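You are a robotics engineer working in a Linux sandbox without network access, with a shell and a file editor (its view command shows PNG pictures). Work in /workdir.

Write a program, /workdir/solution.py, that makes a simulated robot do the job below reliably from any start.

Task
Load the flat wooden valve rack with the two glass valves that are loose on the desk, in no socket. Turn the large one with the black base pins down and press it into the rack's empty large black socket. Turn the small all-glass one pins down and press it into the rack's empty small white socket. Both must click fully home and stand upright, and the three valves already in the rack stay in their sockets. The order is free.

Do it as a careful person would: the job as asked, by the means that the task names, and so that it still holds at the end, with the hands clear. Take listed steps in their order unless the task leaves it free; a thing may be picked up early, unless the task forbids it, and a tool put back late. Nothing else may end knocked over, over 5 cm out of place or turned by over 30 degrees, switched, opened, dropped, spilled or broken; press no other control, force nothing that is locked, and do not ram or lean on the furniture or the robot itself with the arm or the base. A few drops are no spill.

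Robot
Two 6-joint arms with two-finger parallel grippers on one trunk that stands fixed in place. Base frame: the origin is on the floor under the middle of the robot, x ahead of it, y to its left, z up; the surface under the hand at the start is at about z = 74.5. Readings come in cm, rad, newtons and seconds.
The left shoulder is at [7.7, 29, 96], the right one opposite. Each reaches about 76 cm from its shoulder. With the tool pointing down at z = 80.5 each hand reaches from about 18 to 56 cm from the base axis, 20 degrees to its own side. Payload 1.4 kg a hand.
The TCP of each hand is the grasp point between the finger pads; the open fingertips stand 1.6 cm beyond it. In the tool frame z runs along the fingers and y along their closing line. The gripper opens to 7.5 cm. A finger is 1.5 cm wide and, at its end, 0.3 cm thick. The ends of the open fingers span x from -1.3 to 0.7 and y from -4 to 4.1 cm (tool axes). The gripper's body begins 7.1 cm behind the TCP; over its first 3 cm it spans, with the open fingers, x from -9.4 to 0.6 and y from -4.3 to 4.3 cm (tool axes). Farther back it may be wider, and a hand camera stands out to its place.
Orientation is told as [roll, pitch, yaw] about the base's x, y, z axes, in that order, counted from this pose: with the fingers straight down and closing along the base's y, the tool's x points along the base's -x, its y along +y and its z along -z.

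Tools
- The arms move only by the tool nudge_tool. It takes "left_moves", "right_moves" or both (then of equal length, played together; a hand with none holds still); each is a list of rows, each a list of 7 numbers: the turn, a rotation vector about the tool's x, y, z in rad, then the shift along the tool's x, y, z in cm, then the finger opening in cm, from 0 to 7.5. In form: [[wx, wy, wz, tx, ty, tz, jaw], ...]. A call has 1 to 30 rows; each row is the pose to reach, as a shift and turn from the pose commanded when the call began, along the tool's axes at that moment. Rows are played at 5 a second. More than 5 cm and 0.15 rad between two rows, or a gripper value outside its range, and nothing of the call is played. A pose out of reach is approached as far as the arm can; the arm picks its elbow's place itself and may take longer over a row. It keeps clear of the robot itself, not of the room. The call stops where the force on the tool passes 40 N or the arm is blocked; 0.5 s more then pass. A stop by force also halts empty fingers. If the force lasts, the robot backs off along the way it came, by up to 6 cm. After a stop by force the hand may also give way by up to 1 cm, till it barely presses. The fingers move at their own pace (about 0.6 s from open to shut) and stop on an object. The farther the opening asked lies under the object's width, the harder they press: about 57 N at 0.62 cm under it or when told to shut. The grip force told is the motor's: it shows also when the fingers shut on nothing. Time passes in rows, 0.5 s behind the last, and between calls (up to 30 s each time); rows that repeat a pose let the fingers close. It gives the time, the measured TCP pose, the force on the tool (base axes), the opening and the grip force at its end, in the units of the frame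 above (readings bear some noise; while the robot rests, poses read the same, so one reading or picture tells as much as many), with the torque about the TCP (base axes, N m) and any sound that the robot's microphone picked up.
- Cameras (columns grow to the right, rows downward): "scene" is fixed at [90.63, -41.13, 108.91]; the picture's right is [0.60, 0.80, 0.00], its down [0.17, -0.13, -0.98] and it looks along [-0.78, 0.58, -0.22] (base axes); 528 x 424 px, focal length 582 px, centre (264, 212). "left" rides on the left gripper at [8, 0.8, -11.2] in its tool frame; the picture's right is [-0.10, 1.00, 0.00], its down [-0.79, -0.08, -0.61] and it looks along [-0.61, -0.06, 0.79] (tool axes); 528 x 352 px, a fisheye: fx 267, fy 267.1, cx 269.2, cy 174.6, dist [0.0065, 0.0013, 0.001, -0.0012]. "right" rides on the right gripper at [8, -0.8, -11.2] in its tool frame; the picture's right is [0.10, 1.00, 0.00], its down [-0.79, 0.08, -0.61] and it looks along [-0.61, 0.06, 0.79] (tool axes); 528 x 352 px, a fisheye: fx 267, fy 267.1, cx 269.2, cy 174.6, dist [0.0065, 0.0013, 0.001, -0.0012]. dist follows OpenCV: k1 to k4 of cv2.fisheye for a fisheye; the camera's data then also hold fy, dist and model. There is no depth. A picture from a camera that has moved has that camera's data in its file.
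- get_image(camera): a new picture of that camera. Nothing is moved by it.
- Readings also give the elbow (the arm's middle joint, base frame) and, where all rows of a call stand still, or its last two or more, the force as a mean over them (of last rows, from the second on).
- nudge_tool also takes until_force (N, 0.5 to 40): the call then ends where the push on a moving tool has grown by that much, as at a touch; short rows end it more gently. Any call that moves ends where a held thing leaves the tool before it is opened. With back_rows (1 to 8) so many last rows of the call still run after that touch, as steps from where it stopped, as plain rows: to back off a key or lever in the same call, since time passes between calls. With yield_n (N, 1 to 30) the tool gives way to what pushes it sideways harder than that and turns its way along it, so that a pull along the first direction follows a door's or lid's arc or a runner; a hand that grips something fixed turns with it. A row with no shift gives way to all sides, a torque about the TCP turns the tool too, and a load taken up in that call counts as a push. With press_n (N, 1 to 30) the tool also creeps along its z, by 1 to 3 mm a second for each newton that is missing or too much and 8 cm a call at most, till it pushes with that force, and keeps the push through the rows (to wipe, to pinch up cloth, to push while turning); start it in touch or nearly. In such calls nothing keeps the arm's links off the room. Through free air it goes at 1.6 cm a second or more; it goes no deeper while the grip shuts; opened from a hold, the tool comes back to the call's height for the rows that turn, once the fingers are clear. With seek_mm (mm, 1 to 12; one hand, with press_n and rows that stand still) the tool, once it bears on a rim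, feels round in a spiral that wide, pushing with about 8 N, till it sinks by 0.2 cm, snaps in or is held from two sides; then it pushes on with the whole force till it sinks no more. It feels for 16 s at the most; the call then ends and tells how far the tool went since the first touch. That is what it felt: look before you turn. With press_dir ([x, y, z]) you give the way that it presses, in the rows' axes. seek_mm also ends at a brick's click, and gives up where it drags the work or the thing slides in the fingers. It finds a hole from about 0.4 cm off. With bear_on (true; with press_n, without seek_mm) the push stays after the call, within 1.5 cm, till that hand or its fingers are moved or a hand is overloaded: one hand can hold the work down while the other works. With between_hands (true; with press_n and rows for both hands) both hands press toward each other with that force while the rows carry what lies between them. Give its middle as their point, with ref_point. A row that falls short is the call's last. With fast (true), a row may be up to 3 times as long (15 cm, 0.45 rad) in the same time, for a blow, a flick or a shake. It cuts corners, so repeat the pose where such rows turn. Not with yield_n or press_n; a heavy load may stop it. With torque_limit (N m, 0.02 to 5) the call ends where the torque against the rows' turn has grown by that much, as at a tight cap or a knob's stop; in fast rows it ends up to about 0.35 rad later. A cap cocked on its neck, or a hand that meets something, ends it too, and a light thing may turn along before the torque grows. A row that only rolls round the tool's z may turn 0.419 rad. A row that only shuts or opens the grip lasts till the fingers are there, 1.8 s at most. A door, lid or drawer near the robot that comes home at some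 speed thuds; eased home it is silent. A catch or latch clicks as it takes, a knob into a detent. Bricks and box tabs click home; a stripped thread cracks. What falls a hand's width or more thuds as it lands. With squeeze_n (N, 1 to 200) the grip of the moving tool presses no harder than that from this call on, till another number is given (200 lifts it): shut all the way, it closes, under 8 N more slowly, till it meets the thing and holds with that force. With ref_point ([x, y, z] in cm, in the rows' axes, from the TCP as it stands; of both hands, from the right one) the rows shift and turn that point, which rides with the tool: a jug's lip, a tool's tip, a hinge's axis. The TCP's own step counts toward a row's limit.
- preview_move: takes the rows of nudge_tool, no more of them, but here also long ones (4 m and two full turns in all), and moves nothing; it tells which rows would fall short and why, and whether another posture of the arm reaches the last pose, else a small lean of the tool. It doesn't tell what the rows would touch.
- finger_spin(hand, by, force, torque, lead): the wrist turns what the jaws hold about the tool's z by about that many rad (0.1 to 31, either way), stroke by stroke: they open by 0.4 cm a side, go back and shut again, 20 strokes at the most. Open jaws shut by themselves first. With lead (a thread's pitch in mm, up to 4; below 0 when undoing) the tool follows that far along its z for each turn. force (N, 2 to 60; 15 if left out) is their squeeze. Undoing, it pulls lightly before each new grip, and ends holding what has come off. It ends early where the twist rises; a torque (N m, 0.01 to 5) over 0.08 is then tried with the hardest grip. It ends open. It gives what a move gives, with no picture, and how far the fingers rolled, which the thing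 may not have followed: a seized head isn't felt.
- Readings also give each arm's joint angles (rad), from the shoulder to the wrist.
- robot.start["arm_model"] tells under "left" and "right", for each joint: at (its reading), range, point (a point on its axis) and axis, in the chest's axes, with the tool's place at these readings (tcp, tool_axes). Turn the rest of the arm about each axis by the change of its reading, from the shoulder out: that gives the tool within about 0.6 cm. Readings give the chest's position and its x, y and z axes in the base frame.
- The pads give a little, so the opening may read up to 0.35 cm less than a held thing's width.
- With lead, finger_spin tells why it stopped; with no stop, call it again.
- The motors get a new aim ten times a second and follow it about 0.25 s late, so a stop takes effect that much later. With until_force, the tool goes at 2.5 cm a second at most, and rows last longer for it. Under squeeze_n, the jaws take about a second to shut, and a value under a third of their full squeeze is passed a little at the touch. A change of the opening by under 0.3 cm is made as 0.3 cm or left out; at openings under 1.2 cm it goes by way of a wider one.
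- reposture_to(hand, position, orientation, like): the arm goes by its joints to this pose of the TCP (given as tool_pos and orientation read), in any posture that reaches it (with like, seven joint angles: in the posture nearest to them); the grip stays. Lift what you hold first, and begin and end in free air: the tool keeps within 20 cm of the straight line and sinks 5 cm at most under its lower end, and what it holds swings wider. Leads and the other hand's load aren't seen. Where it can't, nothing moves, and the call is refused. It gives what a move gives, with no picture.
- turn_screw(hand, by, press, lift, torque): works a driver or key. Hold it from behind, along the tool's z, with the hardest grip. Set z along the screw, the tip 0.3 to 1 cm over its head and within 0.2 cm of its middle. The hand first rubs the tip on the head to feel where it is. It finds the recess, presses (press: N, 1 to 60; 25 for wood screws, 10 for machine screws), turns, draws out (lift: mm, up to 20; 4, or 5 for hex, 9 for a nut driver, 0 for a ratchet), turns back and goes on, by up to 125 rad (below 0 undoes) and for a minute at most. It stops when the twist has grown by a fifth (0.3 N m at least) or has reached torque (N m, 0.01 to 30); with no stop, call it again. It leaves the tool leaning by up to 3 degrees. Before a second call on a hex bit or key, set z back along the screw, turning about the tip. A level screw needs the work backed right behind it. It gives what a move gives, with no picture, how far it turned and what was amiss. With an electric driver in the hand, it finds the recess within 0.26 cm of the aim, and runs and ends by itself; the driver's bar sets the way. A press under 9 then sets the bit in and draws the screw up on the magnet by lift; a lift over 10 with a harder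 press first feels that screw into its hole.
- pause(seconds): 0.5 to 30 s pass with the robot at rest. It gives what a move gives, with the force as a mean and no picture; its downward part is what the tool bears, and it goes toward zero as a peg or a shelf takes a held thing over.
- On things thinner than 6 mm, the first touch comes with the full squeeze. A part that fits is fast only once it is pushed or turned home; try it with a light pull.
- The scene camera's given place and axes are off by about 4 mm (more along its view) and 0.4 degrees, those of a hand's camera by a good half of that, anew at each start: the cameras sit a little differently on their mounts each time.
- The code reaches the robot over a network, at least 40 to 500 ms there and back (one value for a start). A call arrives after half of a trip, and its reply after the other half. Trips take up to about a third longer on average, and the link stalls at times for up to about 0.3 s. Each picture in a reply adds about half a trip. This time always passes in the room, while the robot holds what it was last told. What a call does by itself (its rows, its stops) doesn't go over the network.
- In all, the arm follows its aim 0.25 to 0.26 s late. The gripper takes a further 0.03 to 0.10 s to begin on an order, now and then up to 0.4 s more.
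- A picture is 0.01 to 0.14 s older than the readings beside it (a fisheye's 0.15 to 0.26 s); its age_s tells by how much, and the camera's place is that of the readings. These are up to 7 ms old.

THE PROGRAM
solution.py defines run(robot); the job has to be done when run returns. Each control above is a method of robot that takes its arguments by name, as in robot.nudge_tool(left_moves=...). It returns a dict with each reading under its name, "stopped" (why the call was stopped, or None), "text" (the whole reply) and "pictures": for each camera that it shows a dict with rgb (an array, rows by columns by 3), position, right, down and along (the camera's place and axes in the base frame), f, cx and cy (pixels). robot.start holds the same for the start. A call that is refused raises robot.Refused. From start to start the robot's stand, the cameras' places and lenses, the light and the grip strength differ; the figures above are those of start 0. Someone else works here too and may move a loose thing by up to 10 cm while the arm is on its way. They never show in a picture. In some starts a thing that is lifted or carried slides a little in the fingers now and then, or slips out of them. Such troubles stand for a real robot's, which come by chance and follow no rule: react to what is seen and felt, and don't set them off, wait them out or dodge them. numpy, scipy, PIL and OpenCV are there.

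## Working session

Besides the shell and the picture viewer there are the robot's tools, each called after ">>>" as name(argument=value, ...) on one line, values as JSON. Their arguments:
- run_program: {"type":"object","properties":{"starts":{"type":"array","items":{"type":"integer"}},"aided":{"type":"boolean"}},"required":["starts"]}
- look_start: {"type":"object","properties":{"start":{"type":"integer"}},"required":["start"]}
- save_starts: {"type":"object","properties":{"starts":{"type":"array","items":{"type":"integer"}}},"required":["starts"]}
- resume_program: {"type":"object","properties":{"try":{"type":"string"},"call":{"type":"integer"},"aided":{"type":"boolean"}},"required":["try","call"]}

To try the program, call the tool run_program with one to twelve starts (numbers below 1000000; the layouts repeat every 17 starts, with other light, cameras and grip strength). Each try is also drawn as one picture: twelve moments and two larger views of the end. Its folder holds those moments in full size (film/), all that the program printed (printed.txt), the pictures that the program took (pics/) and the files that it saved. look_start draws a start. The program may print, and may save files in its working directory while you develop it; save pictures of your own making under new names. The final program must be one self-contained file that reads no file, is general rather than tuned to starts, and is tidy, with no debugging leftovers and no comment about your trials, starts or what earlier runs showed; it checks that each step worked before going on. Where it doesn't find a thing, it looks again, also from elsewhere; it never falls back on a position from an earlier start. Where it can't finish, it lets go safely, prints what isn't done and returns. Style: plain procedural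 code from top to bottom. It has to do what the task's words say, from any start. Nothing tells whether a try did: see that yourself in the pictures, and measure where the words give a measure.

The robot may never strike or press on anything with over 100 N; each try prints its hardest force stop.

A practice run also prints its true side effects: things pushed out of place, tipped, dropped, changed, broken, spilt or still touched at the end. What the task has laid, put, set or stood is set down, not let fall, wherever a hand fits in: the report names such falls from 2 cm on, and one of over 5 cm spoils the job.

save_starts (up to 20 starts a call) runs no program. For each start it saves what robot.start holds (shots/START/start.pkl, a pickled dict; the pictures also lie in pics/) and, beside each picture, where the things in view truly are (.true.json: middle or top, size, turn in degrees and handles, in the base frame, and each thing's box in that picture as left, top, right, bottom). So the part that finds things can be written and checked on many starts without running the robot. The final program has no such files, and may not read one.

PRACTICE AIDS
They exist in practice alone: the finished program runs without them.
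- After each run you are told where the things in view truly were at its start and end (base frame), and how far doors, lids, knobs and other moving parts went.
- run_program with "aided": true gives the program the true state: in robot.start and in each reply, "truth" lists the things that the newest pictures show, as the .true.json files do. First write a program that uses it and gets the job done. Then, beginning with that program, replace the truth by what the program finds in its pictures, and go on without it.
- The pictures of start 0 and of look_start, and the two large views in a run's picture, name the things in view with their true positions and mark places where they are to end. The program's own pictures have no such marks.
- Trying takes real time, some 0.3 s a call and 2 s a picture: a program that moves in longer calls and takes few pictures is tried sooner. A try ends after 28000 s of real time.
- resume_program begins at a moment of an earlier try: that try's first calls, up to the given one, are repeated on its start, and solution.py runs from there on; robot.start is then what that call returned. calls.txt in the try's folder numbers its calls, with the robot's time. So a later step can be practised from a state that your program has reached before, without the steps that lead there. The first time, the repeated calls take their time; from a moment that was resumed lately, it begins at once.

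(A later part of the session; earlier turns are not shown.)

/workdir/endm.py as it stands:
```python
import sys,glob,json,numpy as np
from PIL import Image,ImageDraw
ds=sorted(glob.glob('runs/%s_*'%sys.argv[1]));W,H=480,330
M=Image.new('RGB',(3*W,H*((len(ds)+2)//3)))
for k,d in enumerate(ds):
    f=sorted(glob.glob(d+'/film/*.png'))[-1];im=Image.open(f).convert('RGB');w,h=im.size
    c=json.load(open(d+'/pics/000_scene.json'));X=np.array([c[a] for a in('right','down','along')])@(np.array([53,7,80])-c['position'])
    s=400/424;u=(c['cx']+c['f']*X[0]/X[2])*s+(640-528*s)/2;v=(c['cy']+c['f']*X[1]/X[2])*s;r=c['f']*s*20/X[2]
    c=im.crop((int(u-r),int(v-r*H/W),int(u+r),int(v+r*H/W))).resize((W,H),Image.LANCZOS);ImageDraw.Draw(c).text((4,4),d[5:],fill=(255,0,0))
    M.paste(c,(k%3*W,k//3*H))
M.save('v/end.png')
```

View /workdir/v/end.png

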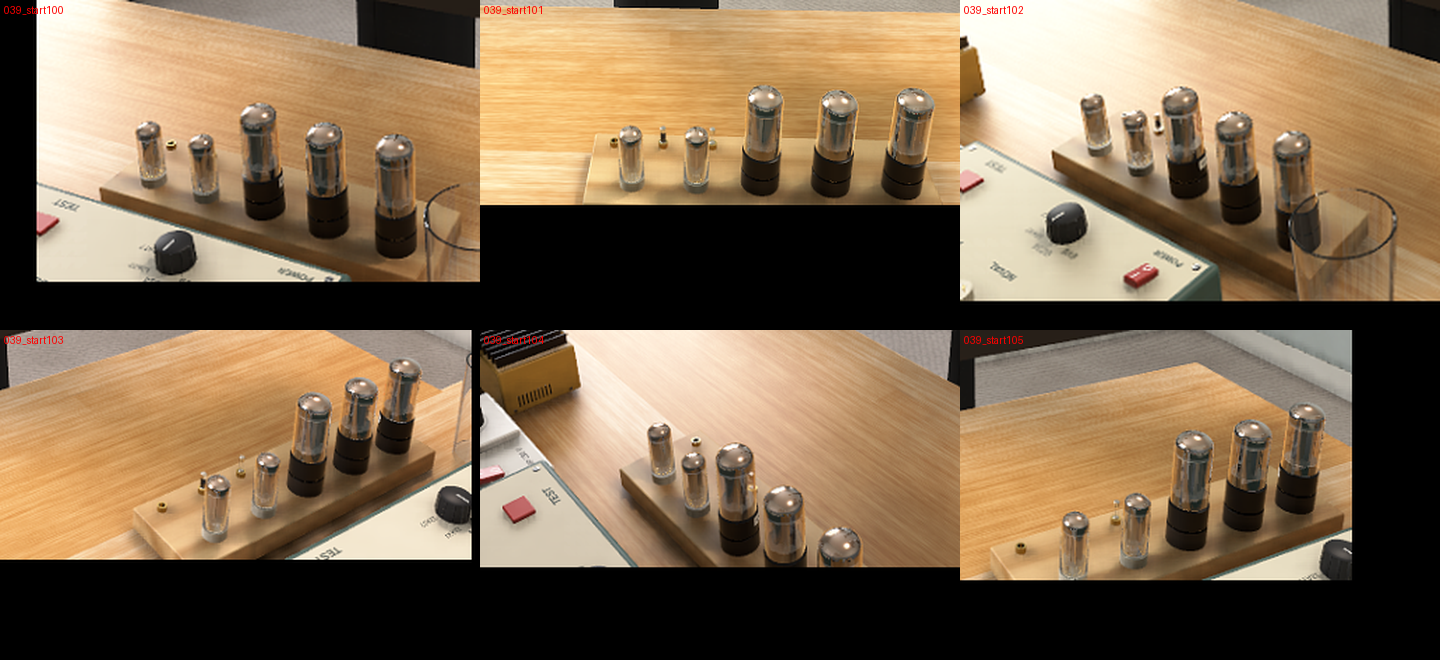

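>>> run_program(starts=[2001,3517,48211,77003,123456,250777,314159,500021,654321,777777,860413,999331])

```text
start 2001: the program ran to its end; ended at 314 s after 145 calls; force stops 0; side effects: none; picture: runs/040_start2001/film.png
truly, at the start (base frame, cm): right octal rack socket middle [53.0, 15.0, 77.5], turned -90.0 degrees; right noval rack socket middle [53.5, 4.0, 77.1], turned -90.0 degrees; power valve middle [38.0, 12.0, 79.2], turned -90.0 degrees; spare power valve middle [53.0, 27.0, 81.7], turned -90.0 degrees; spare rectifier valve middle [53.0, 21.0, 81.5], turned -90.0 degrees; driver valve middle [38.0, -2.0, 77.3], turned -90.0 degrees; glass fuse middle [48.7, 11.0, 77.9], turned -90.0 degrees; valve rack middle [51.5, 15.0, 75.6], turned -90.0 degrees; spare preamp valve middle [53.5, 9.5, 79.8], turned -90.0 degrees; glass beaker middle [58.0, 35.5, 80.0], turned -90.0 degrees; valve type knob middle [66.1, 17.0, 82.9], turned to -0.0 degrees (shut -50.0, open 100.0); lid middle [62.5, 46.0, 85.3], turned -80.0 degrees; dummy load middle [55.7, -24.0, 78.1], turned -90.0 degrees; paint brush middle [52.0, 54.0, 75.3], turned -82.0 degrees; alcohol bottle middle [62.5, 46.0, 80.1], turned -80.0 degrees; test button middle [66.7, 5.5, 82.2], slid to -0.0 (shut 0.0, open 0.2)
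truly, at the end (base frame, cm): right octal rack socket middle [53.0, 15.0, 77.5], turned -90.0 degrees; right noval rack socket middle [53.5, 4.0, 77.1], turned -90.0 degrees; spare power valve middle [53.0, 27.0, 81.7], turned -90.0 degrees; speaker plug middle [47.8, -32.0, 75.2], turned -177.0 degrees; spare rectifier valve middle [53.0, 21.0, 81.5], turned -90.0 degrees; glass beaker middle [58.0, 35.5, 80.0], turned -90.0 degrees; speaker lead middle [52.4, -46.5, 74.8]; power valve middle [53.0, 15.0, 81.7], turned -154.0 degrees; dummy load middle [55.7, -24.0, 78.1], turned -90.0 degrees; lid middle [62.5, 46.0, 85.3], turned -80.0 degrees; paint brush middle [52.0, 54.0, 75.3], turned -82.0 degrees; glass fuse middle [48.7, 11.0, 77.9], turned -90.0 degrees; valve rack middle [51.5, 15.0, 75.6], turned -90.0 degrees; alcohol bottle middle [62.5, 46.0, 80.1], turned -80.0 degrees; amplifier cord middle [61.1, -47.8, 76.8]; spare preamp valve middle [53.5, 9.5, 79.8], turned -90.0 degrees
truly, parts that move: valve type knob turns from -50 (shut) to 100 (open) degrees: -0 at the start, -0 to -0 on the way, -0 at the end; test button slides from 0 (shut) to 2 (open) mm: -0 at the start, -0 to -0 on the way, -0 at the end; bench outlet switch turns from -12 (shut) to 12 (open) degrees: -12 at the start, -12 to -12 on the way, -12 at the end; valve tester switch turns from -12 (shut) to 12 (open) degrees: -12 at the start, -12 to -12 on the way, -12 at the end
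The large valve clicked home and stands 0 degrees off upright.
The small valve clicked home and stands 2 degrees off upright.

start 3517: the program ran to its end; ended at 342 s after 148 calls; force stops 0; side effects: none; picture: runs/040_start3517/film.png
truly, at the start (base frame, cm): right octal rack socket middle [53.0, 10.0, 77.5], turned -90.0 degrees; right noval rack socket middle [53.5, -1.0, 77.1], turned -90.0 degrees; power valve middle [38.0, 7.0, 79.2], turned -90.0 degrees; driver valve middle [38.0, -7.0, 77.3], turned -90.0 degrees; spare rectifier valve middle [53.0, 16.0, 81.5], turned -90.0 degrees; spare power valve middle [53.0, 22.0, 81.7], turned -90.0 degrees; blackened fuse middle [48.7, 1.5, 77.9], turned -90.0 degrees; spare preamp valve middle [53.5, 4.5, 79.8], turned -90.0 degrees; valve rack middle [51.5, 10.0, 75.6], turned -90.0 degrees; dummy load middle [55.7, -29.0, 78.1], turned -90.0 degrees; glass beaker middle [58.0, 30.5, 80.0], turned -90.0 degrees; valve type knob middle [66.1, 12.0, 82.9], turned to -0.0 degrees (shut -50.0, open 100.0); speaker plug middle [47.8, -37.0, 75.2], turned -177.0 degrees; amplifier plug middle [65.5, -17.8, 79.3], turned -90.0 degrees; bench outlet switch middle [65.9, -10.0, 78.4], turned to -12.0 degrees (shut -12.0, open 12.0); test button middle [66.7, 0.5, 82.2], slid to -0.0 (shut 0.0, open 0.2)
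truly, at the end (base frame, cm): right octal rack socket middle [53.0, 10.0, 77.5], turned -90.0 degrees; right noval rack socket middle [53.5, -1.0, 77.1], turned -90.0 degrees; spare power valve middle [53.0, 22.0, 81.7], turned -90.0 degrees; speaker plug middle [47.8, -37.0, 75.2], turned -177.0 degrees; spare rectifier valve middle [53.0, 16.0, 81.5], turned -90.0 degrees; glass beaker middle [58.0, 30.5, 80.0], turned -90.0 degrees; lid middle [62.5, 41.0, 85.3], turned -80.0 degrees; paint brush middle [52.0, 49.0, 75.3], turned -82.0 degrees; dummy load middle [55.7, -29.0, 78.1], turned -90.0 degrees; power valve middle [53.0, 10.0, 81.7], turned 71.0 degrees; alcohol bottle middle [62.5, 41.0, 80.1], turned -80.0 degrees; speaker lead middle [52.4, -51.5, 74.8]; glass fuse middle [48.7, 6.0, 77.9], turned -90.0 degrees; valve rack middle [51.5, 10.0, 75.6], turned -90.0 degrees; valve tester switch middle [66.4, 20.0, 82.3], turned to -12.0 degrees (shut -12.0, open 12.0); spare preamp valve middle [53.5, 4.5, 79.8], turned -90.0 degrees
truly, parts that move: valve type knob turns from -50 (shut) to 100 (open) degrees: -0 at the start, -0 to -0 on the way, -0 at the end; bench outlet switch turns from -12 (shut) to 12 (open) degrees: -12 at the start, -12 to -12 on the way, -12 at the end; test button slides from 0 (shut) to 2 (open) mm: -0 at the start, -0 to -0 on the way, -0 at the end; valve tester switch turns from -12 (shut) to 12 (open) degrees: -12 at the start, -12 to -12 on the way, -12 at the end
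The large valve clicked home and stands 0 degrees off upright.
The small valve clicked home and stands 1 degrees off upright.

start 48211: the program ran to its end; ended at 363 s after 150 calls; force stops 0; side effects: none; picture: runs/040_start48211/film.png
truly, at the start (base frame, cm): right octal rack socket middle [53.0, 10.0, 77.5], turned -90.0 degrees; right noval rack socket middle [53.5, -1.0, 77.1], turned -90.0 degrees; driver valve middle [38.0, -7.0, 77.3], turned -90.0 degrees; power valve middle [38.0, 7.0, 79.2], turned -90.0 degrees; blackened fuse middle [48.7, 1.5, 77.9], turned -90.0 degrees; glass fuse middle [48.7, 6.0, 77.9], turned -90.0 degrees; spare preamp valve middle [53.5, 4.5, 79.8], turned -90.0 degrees; valve rack middle [51.5, 10.0, 75.6], turned -90.0 degrees; paint brush middle [52.0, 49.0, 75.3], turned -82.0 degrees; spare rectifier valve middle [53.0, 16.0, 81.5], turned -90.0 degrees; lid middle [62.5, 41.0, 85.3], turned -80.0 degrees; dummy load middle [55.8, -29.0, 78.1], turned -90.0 degrees; spare power valve middle [53.0, 22.0, 81.7], turned -90.0 degrees; glass beaker middle [58.0, 30.5, 80.0], turned -90.0 degrees; speaker plug middle [47.8, -37.0, 75.2], turned -177.0 degrees; test button middle [66.7, 0.5, 82.2], slid to -0.0 (shut 0.0, open 0.2)
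truly, at the end (base frame, cm): right octal rack socket middle [53.0, 10.0, 77.5], turned -90.0 degrees; right noval rack socket middle [53.5, -1.0, 77.1], turned -90.0 degrees; speaker plug middle [47.8, -37.0, 75.2], turned -177.0 degrees; spare power valve middle [53.0, 22.0, 81.7], turned -90.0 degrees; dummy load middle [55.8, -29.0, 78.1], turned -90.0 degrees; glass beaker middle [58.0, 30.5, 80.0], turned -90.0 degrees; paint brush middle [52.0, 49.0, 75.3], turned -82.0 degrees; spare rectifier valve middle [53.0, 16.0, 81.5], turned -90.0 degrees; lid middle [62.5, 41.0, 85.3], turned -80.0 degrees; speaker lead middle [52.4, -51.5, 74.8]; alcohol bottle middle [62.5, 41.0, 80.1], turned -80.0 degrees; power valve middle [53.0, 10.0, 81.7], turned 91.0 degrees; valve rack middle [51.5, 10.0, 75.6], turned -90.0 degrees; glass fuse middle [48.7, 6.0, 77.9], turned -90.0 degrees; amplifier cord middle [61.1, -52.8, 76.8]; valve tester switch middle [66.4, 20.0, 82.3], turned to -12.0 degrees (shut -12.0, open 12.0)
truly, parts that move: test button slides from 0 (shut) to 2 (open) mm: -0 at the start, -0 to -0 on the way, -0 at the end; valve type knob turns from -50 (shut) to 100 (open) degrees: -0 at the start, -0 to -0 on the way, -0 at the end; valve tester switch turns from -12 (shut) to 12 (open) degrees: -12 at the start, -12 to -12 on the way, -12 at the end; bench outlet switch turns from -12 (shut) to 12 (open) degrees: -12 at the start, -12 to -12 on the way, -12 at the end
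The large valve clicked home and stands 0 degrees off upright.
The small valve clicked home and stands 0 degrees off upright.

start 77003: the program ran to its end; ended at 353 s after 159 calls; force stops 0; side effects: none; picture: runs/040_start77003/film.png
truly, at the start (base frame, cm): right octal rack socket middle [53.0, 15.0, 77.5], turned -90.0 degrees; right noval rack socket middle [53.5, 4.0, 77.1], turned -90.0 degrees; power valve middle [38.0, 12.0, 79.2], turned -90.0 degrees; driver valve middle [38.0, -2.0, 77.3], turned -90.0 degrees; spare rectifier valve middle [53.0, 21.0, 81.5], turned -90.0 degrees; spare power valve middle [53.0, 27.0, 81.7], turned -90.0 degrees; glass fuse middle [48.7, 11.0, 77.9], turned -90.0 degrees; valve rack middle [51.5, 15.0, 75.6], turned -90.0 degrees; spare preamp valve middle [53.5, 9.5, 79.8], turned -90.0 degrees; glass beaker middle [58.0, 35.5, 80.0], turned -90.0 degrees; valve type knob middle [66.1, 17.0, 82.9], turned to -0.0 degrees (shut -50.0, open 100.0); valve tester switch middle [66.4, 25.0, 82.3], turned to -12.0 degrees (shut -12.0, open 12.0); dummy load middle [55.7, -24.0, 78.1], turned -90.0 degrees; test button middle [66.7, 5.5, 82.2], slid to -0.0 (shut 0.0, open 0.2); lid middle [62.5, 46.0, 85.3], turned -80.0 degrees; speaker plug middle [47.8, -32.0, 75.2], turned -177.0 degrees
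truly, at the end (base frame, cm): right octal rack socket middle [53.0, 15.0, 77.5], turned -90.0 degrees; right noval rack socket middle [53.5, 4.0, 77.1], turned -90.0 degrees; speaker plug middle [47.8, -32.0, 75.2], turned -177.0 degrees; spare power valve middle [53.0, 27.0, 81.7], turned -90.0 degrees; spare rectifier valve middle [53.0, 21.0, 81.5], turned -90.0 degrees; dummy load middle [55.7, -24.0, 78.1], turned -90.0 degrees; speaker lead middle [52.4, -46.5, 74.8]; glass beaker middle [58.0, 35.5, 80.0], turned -90.0 degrees; power valve middle [53.0, 15.0, 81.7], turned 26.0 degrees; paint brush middle [52.0, 54.0, 75.3], turned -82.0 degrees; lid middle [62.5, 46.0, 85.3], turned -80.0 degrees; glass fuse middle [48.7, 11.0, 77.9], turned -90.0 degrees; valve rack middle [51.5, 15.0, 75.6], turned -90.0 degrees; amplifier cord middle [61.1, -47.8, 76.8]; alcohol bottle middle [62.5, 46.0, 80.1], turned -80.0 degrees; spare preamp valve middle [53.5, 9.5, 79.8], turned -90.0 degrees
truly, parts that move: valve type knob turns from -50 (shut) to 100 (open) degrees: -0 at the start, -0 to -0 on the way, -0 at the end; valve tester switch turns from -12 (shut) to 12 (open) degrees: -12 at the start, -12 to -12 on the way, -12 at the end; test button slides from 0 (shut) to 2 (open) mm: -0 at the start, -0 to -0 on the way, -0 at the end; bench outlet switch turns from -12 (shut) to 12 (open) degrees: -12 at the start, -12 to -12 on the way, -12 at the end
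The large valve clicked home and stands 1 degrees off upright.
The small valve clicked home and stands 1 degrees off upright.

start 123456: the program ran to its end; ended at 379 s after 151 calls; force stops 0; side effects: none; picture: runs/040_start123456/film.png
truly, at the start (base frame, cm): right octal rack socket middle [53.0, 10.0, 77.5], turned -90.0 degrees; right noval rack socket middle [53.5, -1.0, 77.1], turned -90.0 degrees; power valve middle [38.0, 7.0, 79.2], turned -90.0 degrees; driver valve middle [38.0, -7.0, 77.3], turned -90.0 degrees; spare rectifier valve middle [53.0, 16.0, 81.5], turned -90.0 degrees; spare power valve middle [53.0, 22.0, 81.7], turned -90.0 degrees; glass fuse middle [48.7, 6.0, 77.9], turned -90.0 degrees; valve rack middle [51.5, 10.0, 75.6], turned -90.0 degrees; spare preamp valve middle [53.5, 4.5, 79.8], turned -90.0 degrees; dummy load middle [55.7, -29.0, 78.1], turned -90.0 degrees; glass beaker middle [58.0, 30.5, 80.0], turned -90.0 degrees; speaker plug middle [47.8, -37.0, 75.2], turned -177.0 degrees; amplifier plug middle [65.5, -17.8, 79.3], turned -90.0 degrees; valve type knob middle [66.1, 12.0, 82.9], turned to -0.0 degrees (shut -50.0, open 100.0); bench outlet switch middle [65.9, -10.0, 78.4], turned to -12.0 degrees (shut -12.0, open 12.0); test button middle [66.7, 0.5, 82.2], slid to -0.0 (shut 0.0, open 0.2)
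truly, at the end (base frame, cm): right octal rack socket middle [53.0, 10.0, 77.5], turned -90.0 degrees; right noval rack socket middle [53.5, -1.0, 77.1], turned -90.0 degrees; speaker plug middle [47.8, -37.0, 75.2], turned -177.0 degrees; spare power valve middle [53.0, 22.0, 81.7], turned -90.0 degrees; dummy load middle [55.7, -29.0, 78.1], turned -90.0 degrees; spare rectifier valve middle [53.0, 16.0, 81.5], turned -90.0 degrees; paint brush middle [52.0, 49.0, 75.3], turned -82.0 degrees; glass beaker middle [58.0, 30.5, 80.0], turned -90.0 degrees; lid middle [62.5, 41.0, 85.3], turned -80.0 degrees; speaker lead middle [52.4, -51.5, 74.8]; power valve middle [53.0, 10.0, 81.7], turned 83.0 degrees; alcohol bottle middle [62.5, 41.0, 80.1], turned -80.0 degrees; valve rack middle [51.5, 10.0, 75.6], turned -90.0 degrees; glass fuse middle [48.7, 6.0, 77.9], turned -90.0 degrees; amplifier cord middle [61.1, -52.8, 76.8]; valve tester switch middle [66.4, 20.0, 82.3], turned to -12.0 degrees (shut -12.0, open 12.0)
truly, parts that move: valve type knob turns from -50 (shut) to 100 (open) degrees: -0 at the start, -0 to -0 on the way, -0 at the end; bench outlet switch turns from -12 (shut) to 12 (open) degrees: -12 at the start, -12 to -12 on the way, -12 at the end; test button slides from 0 (shut) to 2 (open) mm: -0 at the start, -0 to -0 on the way, -0 at the end; valve tester switch turns from -12 (shut) to 12 (open) degrees: -12 at the start, -12 to -12 on the way, -12 at the end
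The large valve clicked home and stands 0 degrees off upright.
The small valve clicked home and stands 1 degrees off upright.

start 250777: the program ran to its end; ended at 348 s after 152 calls; force stops 0; side effects: none; picture: runs/040_start250777/film.png
truly, at the start (base frame, cm): right octal rack socket middle [53.0, 15.0, 77.5], turned -90.0 degrees; right noval rack socket middle [53.5, 4.0, 77.1], turned -90.0 degrees; power valve middle [38.0, 12.0, 79.2], turned -90.0 degrees; driver valve middle [38.0, -2.0, 77.3], turned -90.0 degrees; spare rectifier valve middle [53.0, 21.0, 81.5], turned -90.0 degrees; spare power valve middle [53.0, 27.0, 81.7], turned -90.0 degrees; glass fuse middle [48.7, 11.0, 77.9], turned -90.0 degrees; valve rack middle [51.5, 15.0, 75.6], turned -90.0 degrees; blackened fuse middle [48.7, 6.5, 77.9], turned -90.0 degrees; spare preamp valve middle [53.5, 9.5, 79.8], turned -90.0 degrees; glass beaker middle [58.0, 35.5, 80.0], turned -90.0 degrees; valve type knob middle [66.1, 17.0, 82.9], turned to -0.0 degrees (shut -50.0, open 100.0); lid middle [62.5, 46.0, 85.3], turned -80.0 degrees; dummy load middle [55.8, -24.0, 78.1], turned -90.0 degrees; test button middle [66.7, 5.5, 82.2], slid to -0.0 (shut 0.0, open 0.2); alcohol bottle middle [62.5, 46.0, 80.1], turned -80.0 degrees
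truly, at the end (base frame, cm): right octal rack socket middle [53.0, 15.0, 77.5], turned -90.0 degrees; right noval rack socket middle [53.5, 4.0, 77.1], turned -90.0 degrees; speaker plug middle [47.8, -32.0, 75.2], turned -177.0 degrees; spare power valve middle [53.0, 27.0, 81.7], turned -90.0 degrees; spare rectifier valve middle [53.0, 21.0, 81.5], turned -90.0 degrees; dummy load middle [55.8, -24.0, 78.1], turned -90.0 degrees; speaker lead middle [52.4, -46.5, 74.8]; glass beaker middle [58.0, 35.5, 80.0], turned -90.0 degrees; power valve middle [53.0, 15.0, 81.7], turned 46.0 degrees; lid middle [62.5, 46.0, 85.3], turned -80.0 degrees; paint brush middle [52.0, 54.0, 75.3], turned -82.0 degrees; glass fuse middle [48.7, 11.0, 77.9], turned -90.0 degrees; valve rack middle [51.5, 15.0, 75.6], turned -90.0 degrees; amplifier cord middle [61.1, -47.8, 76.8]; alcohol bottle middle [62.5, 46.0, 80.1], turned -80.0 degrees; spare preamp valve middle [53.5, 9.5, 79.8], turned -90.0 degrees
truly, parts that move: valve type knob turns from -50 (shut) to 100 (open) degrees: -0 at the start, -0 to -0 on the way, -0 at the end; test button slides from 0 (shut) to 2 (open) mm: -0 at the start, -0 to -0 on the way, -0 at the end; bench outlet switch turns from -12 (shut) to 12 (open) degrees: -12 at the start, -12 to -12 on the way, -12 at the end; valve tester switch turns from -12 (shut) to 12 (open) degrees: -12 at the start, -12 to -12 on the way, -12 at the end
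The large valve clicked home and stands 1 degrees off upright.
The small valve clicked home and stands 1 degrees off upright.

start 314159: the program ran to its end; ended at 301 s after 144 calls; force stops 0; side effects: none; picture: runs/040_start314159/film.png
truly, at the start (base frame, cm): right octal rack socket middle [53.0, 10.0, 77.5], turned -90.0 degrees; right noval rack socket middle [53.5, -1.0, 77.1], turned -90.0 degrees; power valve middle [38.0, 7.0, 79.2], turned -90.0 degrees; driver valve middle [38.0, -7.0, 77.3], turned -90.0 degrees; spare rectifier valve middle [53.0, 16.0, 81.5], turned -90.0 degrees; spare power valve middle [53.0, 22.0, 81.7], turned -90.0 degrees; glass fuse middle [48.7, 6.0, 77.9], turned -90.0 degrees; blackened fuse middle [48.7, 1.5, 77.9], turned -90.0 degrees; valve rack middle [51.5, 10.0, 75.6], turned -90.0 degrees; spare preamp valve middle [53.5, 4.5, 79.8], turned -90.0 degrees; glass beaker middle [58.0, 30.5, 80.0], turned -90.0 degrees; valve type knob middle [66.1, 12.0, 82.9], turned to -0.0 degrees (shut -50.0, open 100.0); dummy load middle [55.8, -29.0, 78.1], turned -90.0 degrees; lid middle [62.5, 41.0, 85.3], turned -80.0 degrees; test button middle [66.7, 0.5, 82.2], slid to -0.0 (shut 0.0, open 0.2); speaker plug middle [47.8, -37.0, 75.2], turned -177.0 degrees
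truly, at the end (base frame, cm): right octal rack socket middle [53.0, 10.0, 77.5], turned -90.0 degrees; right noval rack socket middle [53.5, -1.0, 77.1], turned -90.0 degrees; speaker plug middle [47.8, -37.0, 75.2], turned -177.0 degrees; spare power valve middle [53.0, 22.0, 81.7], turned -90.0 degrees; dummy load middle [55.8, -29.0, 78.1], turned -90.0 degrees; paint brush middle [52.0, 49.0, 75.3], turned -82.0 degrees; glass beaker middle [58.0, 30.5, 80.0], turned -90.0 degrees; spare rectifier valve middle [53.0, 16.0, 81.5], turned -90.0 degrees; lid middle [62.5, 41.0, 85.3], turned -80.0 degrees; speaker lead middle [52.4, -51.5, 74.8]; alcohol bottle middle [62.5, 41.0, 80.1], turned -80.0 degrees; power valve middle [53.0, 10.0, 81.7], turned 65.0 degrees; valve rack middle [51.5, 10.0, 75.6], turned -90.0 degrees; glass fuse middle [48.7, 6.0, 77.9], turned -90.0 degrees; amplifier cord middle [61.1, -52.8, 76.8]; valve tester switch middle [66.4, 20.0, 82.3], turned to -12.0 degrees (shut -12.0, open 12.0)
truly, parts that move: valve type knob turns from -50 (shut) to 100 (open) degrees: -0 at the start, -0 to -0 on the way, -0 at the end; test button slides from 0 (shut) to 2 (open) mm: -0 at the start, -0 to -0 on the way, -0 at the end; valve tester switch turns from -12 (shut) to 12 (open) degrees: -12 at the start, -12 to -12 on the way, -12 at the end; bench outlet switch turns from -12 (shut) to 12 (open) degrees: -12 at the start, -12 to -12 on the way, -12 at the end
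The large valve clicked home and stands 0 degrees off upright.
The small valve clicked home and stands 1 degrees off upright.

start 500021: the program ran to its end; ended at 357 s after 171 calls; force stops 0; side effects: none; picture: runs/040_start500021/film.png
truly, at the start (base frame, cm): right octal rack socket middle [53.0, 5.0, 77.5], turned -90.0 degrees; right noval rack socket middle [53.5, -6.0, 77.1], turned -90.0 degrees; power valve middle [38.0, 2.0, 79.2], turned -90.0 degrees; driver valve middle [38.0, -12.0, 77.3], turned -90.0 degrees; spare power valve middle [53.0, 17.0, 81.7], turned -90.0 degrees; spare rectifier valve middle [53.0, 11.0, 81.5], turned -90.0 degrees; glass fuse middle [48.7, 1.0, 77.9], turned -90.0 degrees; valve rack middle [51.5, 5.0, 75.6], turned -90.0 degrees; blackened fuse middle [48.7, -3.5, 77.9], turned -90.0 degrees; spare preamp valve middle [53.5, -0.5, 79.8], turned -90.0 degrees; glass beaker middle [58.0, 25.5, 80.0], turned -90.0 degrees; valve type knob middle [66.1, 7.0, 82.9], turned to -0.0 degrees (shut -50.0, open 100.0); dummy load middle [55.7, -34.0, 78.1], turned -90.0 degrees; lid middle [62.5, 36.0, 85.3], turned -80.0 degrees; speaker plug middle [47.8, -42.0, 75.2], turned -177.0 degrees; amplifier plug middle [65.5, -22.8, 79.3], turned -90.0 degrees
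truly, at the end (base frame, cm): right octal rack socket middle [53.0, 5.0, 77.5], turned -90.0 degrees; right noval rack socket middle [53.5, -6.0, 77.1], turned -90.0 degrees; speaker plug middle [47.8, -42.0, 75.2], turned -177.0 degrees; paint brush middle [52.0, 44.0, 75.3], turned -82.0 degrees; dummy load middle [55.7, -34.0, 78.1], turned -90.0 degrees; spare power valve middle [53.0, 17.0, 81.7], turned -90.0 degrees; lid middle [62.5, 36.0, 85.3], turned -80.0 degrees; glass beaker middle [58.0, 25.5, 80.0], turned -90.0 degrees; alcohol bottle middle [62.5, 36.0, 80.1], turned -80.0 degrees; spare rectifier valve middle [53.0, 11.0, 81.5], turned -90.0 degrees; speaker lead middle [52.4, -56.5, 74.8]; power valve middle [53.0, 5.0, 81.7], turned 61.0 degrees; amplifier plug middle [65.5, -22.8, 79.3], turned -90.0 degrees; driver valve middle [53.6, -6.0, 79.7], turned 157.0 degrees; blackened fuse middle [48.7, -3.5, 77.9], turned -90.0 degrees; valve rack middle [51.5, 5.0, 75.6], turned -90.0 degrees
truly, parts that move: valve type knob turns from -50 (shut) to 100 (open) degrees: -0 at the start, -0 to -0 on the way, -0 at the end; test button slides from 0 (shut) to 2 (open) mm: -0 at the start, -0 to -0 on the way, -0 at the end; valve tester switch turns from -12 (shut) to 12 (open) degrees: -12 at the start, -12 to -12 on the way, -12 at the end; bench outlet switch turns from -12 (shut) to 12 (open) degrees: -12 at the start, -12 to -12 on the way, -12 at the end
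The large valve clicked home and stands 1 degrees off upright.
The small valve clicked home and stands 2 degrees off upright.

start 654321: the program ran to its end; ended at 332 s after 145 calls; force stops 0; side effects: none; picture: runs/040_start654321/film.png
truly, at the start (base frame, cm): right octal rack socket middle [53.0, 10.0, 77.5], turned -90.0 degrees; right noval rack socket middle [53.5, -1.0, 77.1], turned -90.0 degrees; driver valve middle [38.0, -7.0, 77.3], turned -90.0 degrees; power valve middle [38.0, 7.0, 79.2], turned -90.0 degrees; spare rectifier valve middle [53.0, 16.0, 81.5], turned -90.0 degrees; blackened fuse middle [48.7, 1.5, 77.9], turned -90.0 degrees; spare power valve middle [53.0, 22.0, 81.7], turned -90.0 degrees; glass fuse middle [48.7, 6.0, 77.9], turned -90.0 degrees; spare preamp valve middle [53.5, 4.5, 79.8], turned -90.0 degrees; valve rack middle [51.5, 10.0, 75.6], turned -90.0 degrees; dummy load middle [55.7, -29.0, 78.1], turned -90.0 degrees; speaker plug middle [47.8, -37.0, 75.2], turned -177.0 degrees; glass beaker middle [58.0, 30.5, 80.0], turned -90.0 degrees; amplifier plug middle [65.5, -17.8, 79.3], turned -90.0 degrees; bench outlet switch middle [65.9, -10.0, 78.4], turned to -12.0 degrees (shut -12.0, open 12.0); test button middle [66.7, 0.5, 82.2], slid to -0.0 (shut 0.0, open 0.2)
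truly, at the end (base frame, cm): right octal rack socket middle [53.0, 10.0, 77.5], turned -90.0 degrees; right noval rack socket middle [53.5, -1.0, 77.1], turned -90.0 degrees; speaker plug middle [47.8, -37.0, 75.2], turned -177.0 degrees; spare power valve middle [53.0, 22.0, 81.7], turned -90.0 degrees; dummy load middle [55.7, -29.0, 78.1], turned -90.0 degrees; paint brush middle [52.0, 49.0, 75.3], turned -82.0 degrees; spare rectifier valve middle [53.0, 16.0, 81.5], turned -90.0 degrees; glass beaker middle [58.0, 30.5, 80.0], turned -90.0 degrees; lid middle [62.5, 41.0, 85.3], turned -80.0 degrees; speaker lead middle [52.4, -51.5, 74.8]; power valve middle [53.0, 10.0, 81.7], turned 54.0 degrees; alcohol bottle middle [62.5, 41.0, 80.1], turned -80.0 degrees; valve rack middle [51.5, 10.0, 75.6], turned -90.0 degrees; glass fuse middle [48.7, 6.0, 77.9], turned -90.0 degrees; amplifier cord middle [61.1, -52.8, 76.8]; valve tester switch middle [66.4, 20.0, 82.3], turned to -12.0 degrees (shut -12.0, open 12.0)
truly, parts that move: bench outlet switch turns from -12 (shut) to 12 (open) degrees: -12 at the start, -12 to -12 on the way, -12 at the end; test button slides from 0 (shut) to 2 (open) mm: -0 at the start, -0 to -0 on the way, -0 at the end; valve type knob turns from -50 (shut) to 100 (open) degrees: -0 at the start, -0 to -0 on the way, -0 at the end; valve tester switch turns from -12 (shut) to 12 (open) degrees: -12 at the start, -12 to -12 on the way, -12 at the end
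The large valve clicked home and stands 0 degrees off upright.
The small valve clicked home and stands 1 degrees off upright.

start 777777: the program ran to its end; ended at 364 s after 155 calls; force stops 1, the hardest at 40 N; side effects: none; picture: runs/040_start777777/film.png
truly, at the start (base frame, cm): right octal rack socket middle [53.0, 15.0, 77.5], turned -90.0 degrees; right noval rack socket middle [53.5, 4.0, 77.1], turned -90.0 degrees; driver valve middle [38.0, -2.0, 77.3], turned -90.0 degrees; power valve middle [38.0, 12.0, 79.2], turned -90.0 degrees; blackened fuse middle [48.7, 6.5, 77.9], turned -90.0 degrees; spare rectifier valve middle [53.0, 21.0, 81.5], turned -90.0 degrees; spare power valve middle [53.0, 27.0, 81.7], turned -90.0 degrees; dummy load middle [55.7, -24.0, 78.1], turned -90.0 degrees; spare preamp valve middle [53.5, 9.5, 79.8], turned -90.0 degrees; valve rack middle [51.5, 15.0, 75.6], turned -90.0 degrees; speaker plug middle [47.8, -32.0, 75.2], turned -177.0 degrees; amplifier plug middle [65.5, -12.8, 79.3], turned -90.0 degrees; bench outlet switch middle [65.9, -5.0, 78.4], turned to -12.0 degrees (shut -12.0, open 12.0); test button middle [66.7, 5.5, 82.2], slid to -0.0 (shut 0.0, open 0.2); glass beaker middle [58.0, 35.5, 80.0], turned -90.0 degrees; valve type knob middle [66.1, 17.0, 82.9], turned to -0.0 degrees (shut -50.0, open 100.0)
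truly, at the end (base frame, cm): right octal rack socket middle [53.0, 15.0, 77.5], turned -90.0 degrees; right noval rack socket middle [53.5, 4.0, 77.1], turned -90.0 degrees; speaker plug middle [47.8, -32.0, 75.2], turned -177.0 degrees; spare power valve middle [53.0, 27.0, 81.7], turned -90.0 degrees; spare rectifier valve middle [53.0, 21.0, 81.5], turned -90.0 degrees; dummy load middle [55.7, -24.0, 78.1], turned -90.0 degrees; speaker lead middle [52.4, -46.5, 74.8]; glass beaker middle [58.0, 35.5, 80.0], turned -90.0 degrees; power valve middle [53.0, 15.0, 81.7], turned 35.0 degrees; lid middle [62.5, 46.0, 85.3], turned -80.0 degrees; paint brush middle [52.0, 54.0, 75.3], turned -82.0 degrees; glass fuse middle [48.7, 11.0, 77.9], turned -90.0 degrees; valve rack middle [51.5, 15.0, 75.6], turned -90.0 degrees; amplifier cord middle [61.1, -47.8, 76.8]; alcohol bottle middle [62.5, 46.0, 80.1], turned -80.0 degrees; spare preamp valve middle [53.5, 9.5, 79.8], turned -90.0 degrees
truly, parts that move: bench outlet switch turns from -12 (shut) to 12 (open) degrees: -12 at the start, -12 to -12 on the way, -12 at the end; test button slides from 0 (shut) to 2 (open) mm: -0 at the start, -0 to -0 on the way, -0 at the end; valve type knob turns from -50 (shut) to 100 (open) degrees: -0 at the start, -0 to -0 on the way, -0 at the end; valve tester switch turns from -12 (shut) to 12 (open) degrees: -12 at the start, -12 to -12 on the way, -12 at the end
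The large valve clicked home and stands 1 degrees off upright.
The small valve clicked home and stands 2 degrees off upright.

start 860413: the program ran to its end; ended at 350 s after 170 calls; force stops 0; side effects: none; picture: runs/040_start860413/film.png
truly, at the start (base frame, cm): right octal rack socket middle [53.0, 5.0, 77.5], turned -90.0 degrees; right noval rack socket middle [53.5, -6.0, 77.1], turned -90.0 degrees; driver valve middle [38.0, -12.0, 77.3], turned -90.0 degrees; power valve middle [38.0, 2.0, 79.2], turned -90.0 degrees; blackened fuse middle [48.7, -3.5, 77.9], turned -90.0 degrees; glass fuse middle [48.7, 1.0, 77.9], turned -90.0 degrees; spare rectifier valve middle [53.0, 11.0, 81.5], turned -90.0 degrees; spare power valve middle [53.0, 17.0, 81.7], turned -90.0 degrees; spare preamp valve middle [53.5, -0.5, 79.8], turned -90.0 degrees; valve rack middle [51.5, 5.0, 75.6], turned -90.0 degrees; dummy load middle [55.7, -34.0, 78.1], turned -90.0 degrees; amplifier plug middle [65.5, -22.8, 79.3], turned -90.0 degrees; speaker plug middle [47.8, -42.0, 75.2], turned -177.0 degrees; bench outlet switch middle [65.9, -15.0, 78.4], turned to -12.0 degrees (shut -12.0, open 12.0); test button middle [66.7, -4.5, 82.2], slid to -0.0 (shut 0.0, open 0.2); glass beaker middle [58.0, 25.5, 80.0], turned -90.0 degrees
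truly, at the end (base frame, cm): right octal rack socket middle [53.0, 5.0, 77.5], turned -90.0 degrees; right noval rack socket middle [53.5, -6.0, 77.1], turned -90.0 degrees; speaker plug middle [47.8, -42.0, 75.2], turned -177.0 degrees; dummy load middle [55.7, -34.0, 78.1], turned -90.0 degrees; paint brush middle [52.0, 44.0, 75.3], turned -82.0 degrees; spare power valve middle [53.0, 17.0, 81.7], turned -90.0 degrees; lid middle [62.5, 36.0, 85.3], turned -80.0 degrees; glass beaker middle [58.0, 25.5, 80.0], turned -90.0 degrees; spare rectifier valve middle [53.0, 11.0, 81.5], turned -90.0 degrees; alcohol bottle middle [62.5, 36.0, 80.1], turned -80.0 degrees; speaker lead middle [52.4, -56.5, 74.8]; amplifier plug middle [65.5, -22.8, 79.3], turned -90.0 degrees; driver valve middle [53.5, -6.0, 79.8], turned 144.0 degrees; blackened fuse middle [48.7, -3.5, 77.9], turned -90.0 degrees; power valve middle [53.0, 5.0, 81.7], turned 35.0 degrees; amplifier cord middle [61.1, -57.8, 76.8]
truly, parts that move: bench outlet switch turns from -12 (shut) to 12 (open) degrees: -12 at the start, -12 to -12 on the way, -12 at the end; test button slides from 0 (shut) to 2 (open) mm: -0 at the start, -0 to -0 on the way, -0 at the end; valve type knob turns from -50 (shut) to 100 (open) degrees: -0 at the start, -0 to -0 on the way, -0 at the end; valve tester switch turns from -12 (shut) to 12 (open) degrees: -12 at the start, -12 to -12 on the way, -12 at the end
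The large valve clicked home and stands 0 degrees off upright.
The small valve clicked home and stands 1 degrees off upright.

start 999331: the program ran to its end; ended at 480 s after 203 calls; force stops 0; side effects: none; picture: runs/040_start999331/film.png
truly, at the start (base frame, cm): right octal rack socket middle [53.0, 5.0, 77.5], turned -90.0 degrees; right noval rack socket middle [53.5, -6.0, 77.1], turned -90.0 degrees; power valve middle [38.0, 2.0, 79.2], turned -90.0 degrees; spare rectifier valve middle [53.0, 11.0, 81.5], turned -90.0 degrees; spare power valve middle [53.0, 17.0, 81.7], turned -90.0 degrees; driver valve middle [38.0, -12.0, 77.3], turned -90.0 degrees; blackened fuse middle [48.7, -3.5, 77.9], turned -90.0 degrees; valve rack middle [51.5, 5.0, 75.6], turned -90.0 degrees; spare preamp valve middle [53.5, -0.5, 79.8], turned -90.0 degrees; glass beaker middle [58.0, 25.5, 80.0], turned -90.0 degrees; valve type knob middle [66.1, 7.0, 82.9], turned to -0.0 degrees (shut -50.0, open 100.0); test button middle [66.7, -4.5, 82.2], slid to -0.0 (shut 0.0, open 0.2); alcohol bottle middle [62.5, 36.0, 80.1], turned -80.0 degrees; paint brush middle [52.0, 44.0, 75.3], turned -82.0 degrees
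truly, at the end (base frame, cm): right octal rack socket middle [53.0, 5.0, 77.5], turned -90.0 degrees; right noval rack socket middle [53.5, -6.0, 77.1], turned -90.0 degrees; speaker plug middle [47.8, -42.0, 75.2], turned -177.0 degrees; paint brush middle [52.0, 44.0, 75.3], turned -82.0 degrees; dummy load middle [55.7, -34.0, 78.1], turned -90.0 degrees; spare power valve middle [53.0, 17.0, 81.7], turned -90.0 degrees; lid middle [62.5, 36.0, 85.3], turned -80.0 degrees; glass beaker middle [58.0, 25.5, 80.0], turned -90.0 degrees; spare rectifier valve middle [53.0, 11.0, 81.5], turned -90.0 degrees; alcohol bottle middle [62.5, 36.0, 80.1], turned -80.0 degrees; speaker lead middle [52.4, -56.5, 74.8]; power valve middle [53.0, 5.0, 81.7], turned 70.0 degrees; amplifier plug middle [65.5, -22.8, 79.3], turned -90.0 degrees; driver valve middle [53.6, -6.0, 79.8], turned 149.0 degrees; blackened fuse middle [48.7, -3.5, 77.9], turned -90.0 degrees
truly, parts that move: valve type knob turns from -50 (shut) to 100 (open) degrees: -0 at the start, -0 to -0 on the way, -0 at the end; test button slides from 0 (shut) to 2 (open) mm: -0 at the start, -0 to -0 on the way, -0 at the end; valve tester switch turns from -12 (shut) to 12 (open) degrees: -12 at the start, -12 to -12 on the way, -12 at the end; bench outlet switch turns from -12 (shut) to 12 (open) degrees: -12 at the start, -12 to -12 on the way, -12 at the end
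The large valve clicked home and stands 1 degrees off upright.
The small valve clicked home and stands 1 degrees off upright.
```

```bash
cd /workdir; python endm.py 040; grep -n -i -E "stop|force|block" runs/040_start777777/calls.txt | head; cat runs/040_start777777/printed.txt; tail -32 runs/040_start777777/calls.txt | tr '\n' ';'
```

```text
The large valve clicked home and stands 1 degrees off upright.
The small valve clicked home and stands 2 degrees off upright.
124 291.7 s nudge_tool;125 298.9 s nudge_tool;126 300.2 s nudge_tool;127 304.7 s nudge_tool;128 305.0 s get_image;129 308.0 s nudge_tool;130 311.3 s nudge_tool;131 311.6 s get_image;132 312.1 s get_image;133 316.0 s nudge_tool;134 316.4 s get_image;135 316.9 s get_image;136 320.8 s nudge_tool;137 324.0 s nudge_tool;138 327.3 s nudge_tool;139 329.8 s nudge_tool;140 332.2 s nudge_tool;141 334.8 s nudge_tool;142 337.3 s nudge_tool;143 339.8 s nudge_tool;144 341.0 s nudge_tool;145 342.5 s nudge_tool;146 343.8 s nudge_tool;147 345.0 s nudge_tool;148 346.7 s nudge_tool;149 349.0 s nudge_tool;150 349.3 s get_image;151 349.8 s get_image;152 352.7 s nudge_tool;153 357.0 s nudge_tool;154 359.5 s nudge_tool;155 363.6 s nudge_tool;
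```

View /workdir/v/end.png

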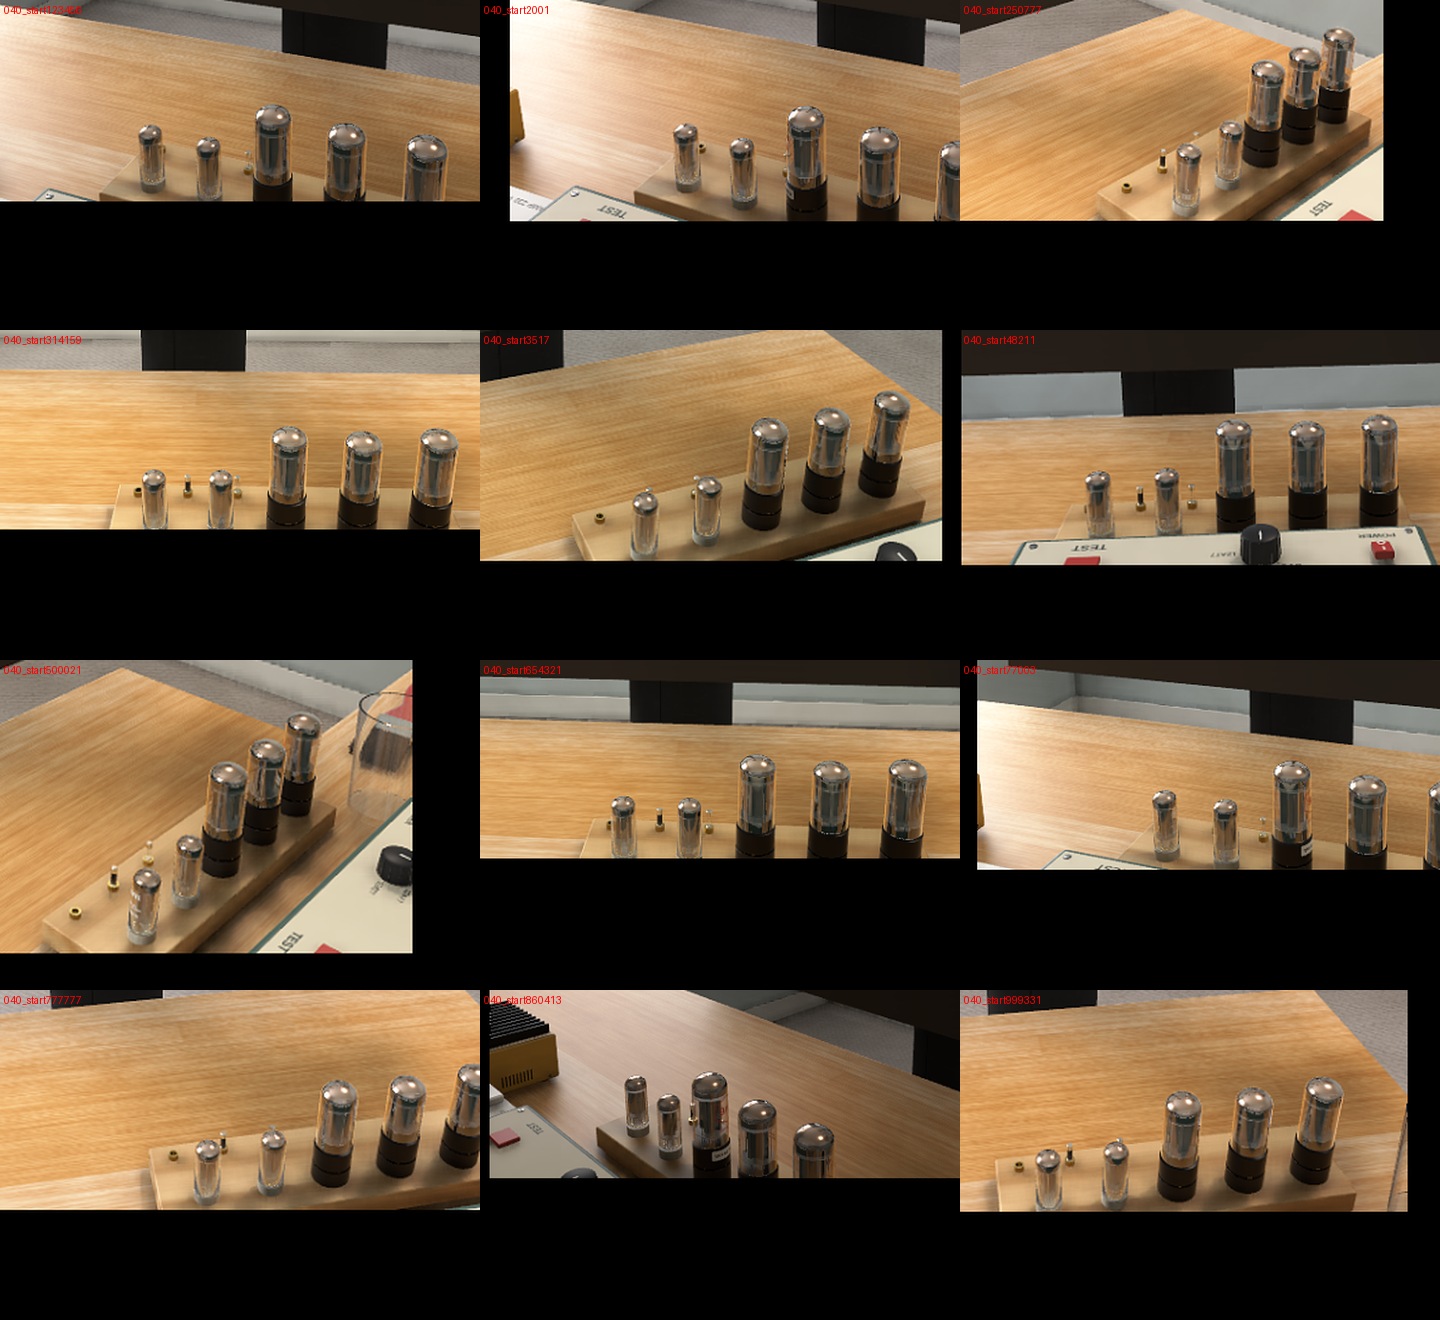

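```bash
cd /workdir; cmp solution.py final_v1.py && cat > solution.py <<'E'
def run(robot):
    print([l for l in robot.start['text'].split('\n') if not l.startswith(('left_','right_','chest'))])
    r=robot.pause(seconds=0.5)
    print([(t['name'],t['centre'],t['tilt']) for t in r.get('truth') or [] if t['name'] in('driver valve','power valve')])
E
```

```text
(no output)
```

>>> resume_program(try="040_start777777", call=144, aided=true)

```text
start 777777: the program ran to its end; ended at 343 s after 1 calls; force stops 1, the hardest at 40 N; side effects: preamp valve is still touched; picture: runs/041_start777777/film.png
truly, at the start (base frame, cm): right octal rack socket middle [53.0, 15.0, 77.5], turned -90.0 degrees; right noval rack socket middle [53.5, 4.0, 77.1], turned -90.0 degrees; driver valve middle [38.0, -2.0, 77.3], turned -90.0 degrees; power valve middle [38.0, 12.0, 79.2], turned -90.0 degrees; blackened fuse middle [48.7, 6.5, 77.9], turned -90.0 degrees; spare rectifier valve middle [53.0, 21.0, 81.5], turned -90.0 degrees; spare power valve middle [53.0, 27.0, 81.7], turned -90.0 degrees; dummy load middle [55.7, -24.0, 78.1], turned -90.0 degrees; spare preamp valve middle [53.5, 9.5, 79.8], turned -90.0 degrees; valve rack middle [51.5, 15.0, 75.6], turned -90.0 degrees; speaker plug middle [47.8, -32.0, 75.2], turned -177.0 degrees; amplifier plug middle [65.5, -12.8, 79.3], turned -90.0 degrees; bench outlet switch middle [65.9, -5.0, 78.4], turned to -12.0 degrees (shut -12.0, open 12.0); test button middle [66.7, 5.5, 82.2], slid to -0.0 (shut 0.0, open 0.2); glass beaker middle [58.0, 35.5, 80.0], turned -90.0 degrees; valve type knob middle [66.1, 17.0, 82.9], turned to -0.0 degrees (shut -50.0, open 100.0)
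truly, at the end (base frame, cm): right octal rack socket middle [53.0, 15.0, 77.5], turned -90.0 degrees; right noval rack socket middle [53.5, 4.0, 77.1], turned -90.0 degrees; driver valve middle [53.6, 4.0, 79.7], turned 4.0 degrees; spare preamp valve middle [53.5, 9.5, 79.8], turned -90.0 degrees; blackened fuse middle [48.7, 6.5, 77.9], turned -90.0 degrees; glass fuse middle [48.7, 11.0, 77.9], turned -90.0 degrees; power valve middle [53.0, 15.0, 81.7], turned 35.0 degrees; valve rack middle [51.5, 15.0, 75.6], turned -90.0 degrees; test button middle [66.7, 5.5, 82.2], slid to -0.0 (shut 0.0, open 0.2); bench outlet switch middle [65.9, -5.0, 78.4], turned to -12.0 degrees (shut -12.0, open 12.0); spare rectifier valve middle [53.0, 21.0, 81.5], turned -90.0 degrees; valve type knob middle [66.1, 17.0, 82.9], turned to -0.0 degrees (shut -50.0, open 100.0); amplifier plug middle [65.5, -12.8, 79.3], turned -90.0 degrees; valve tester middle [72.0, 14.5, 78.2], turned -90.0 degrees; spare power valve middle [53.0, 27.0, 81.7], turned -90.0 degrees; valve tester switch middle [66.4, 25.0, 82.3], turned to -12.0 degrees (shut -12.0, open 12.0)
truly, parts that move: bench outlet switch turns from -12 (shut) to 12 (open) degrees: -12 at the start, -12 to -12 on the way, -12 at the end; test button slides from 0 (shut) to 2 (open) mm: -0 at the start, -0 to -0 on the way, -0 at the end; valve type knob turns from -50 (shut) to 100 (open) degrees: -0 at the start, -0 to -0 on the way, -0 at the end; valve tester switch turns from -12 (shut) to 12 (open) degrees: -12 at the start, -12 to -12 on the way, -12 at the end
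['clock: 341.0', "left joints allow a turn about the tool's z of: [0.873, -2.094]", 'heard: snap', 'stops so far: 1, the hardest at 40 N', 'stopped in row 3 (left hand): the force on the tool passed its limit at 40 N (the readings are from after the stop); the commanded pose is now the measured one']
[('driver valve', [53.6, 4.0, 79.7], 1), ('power valve', [53.0, 15.0, 81.7], 0)]
```

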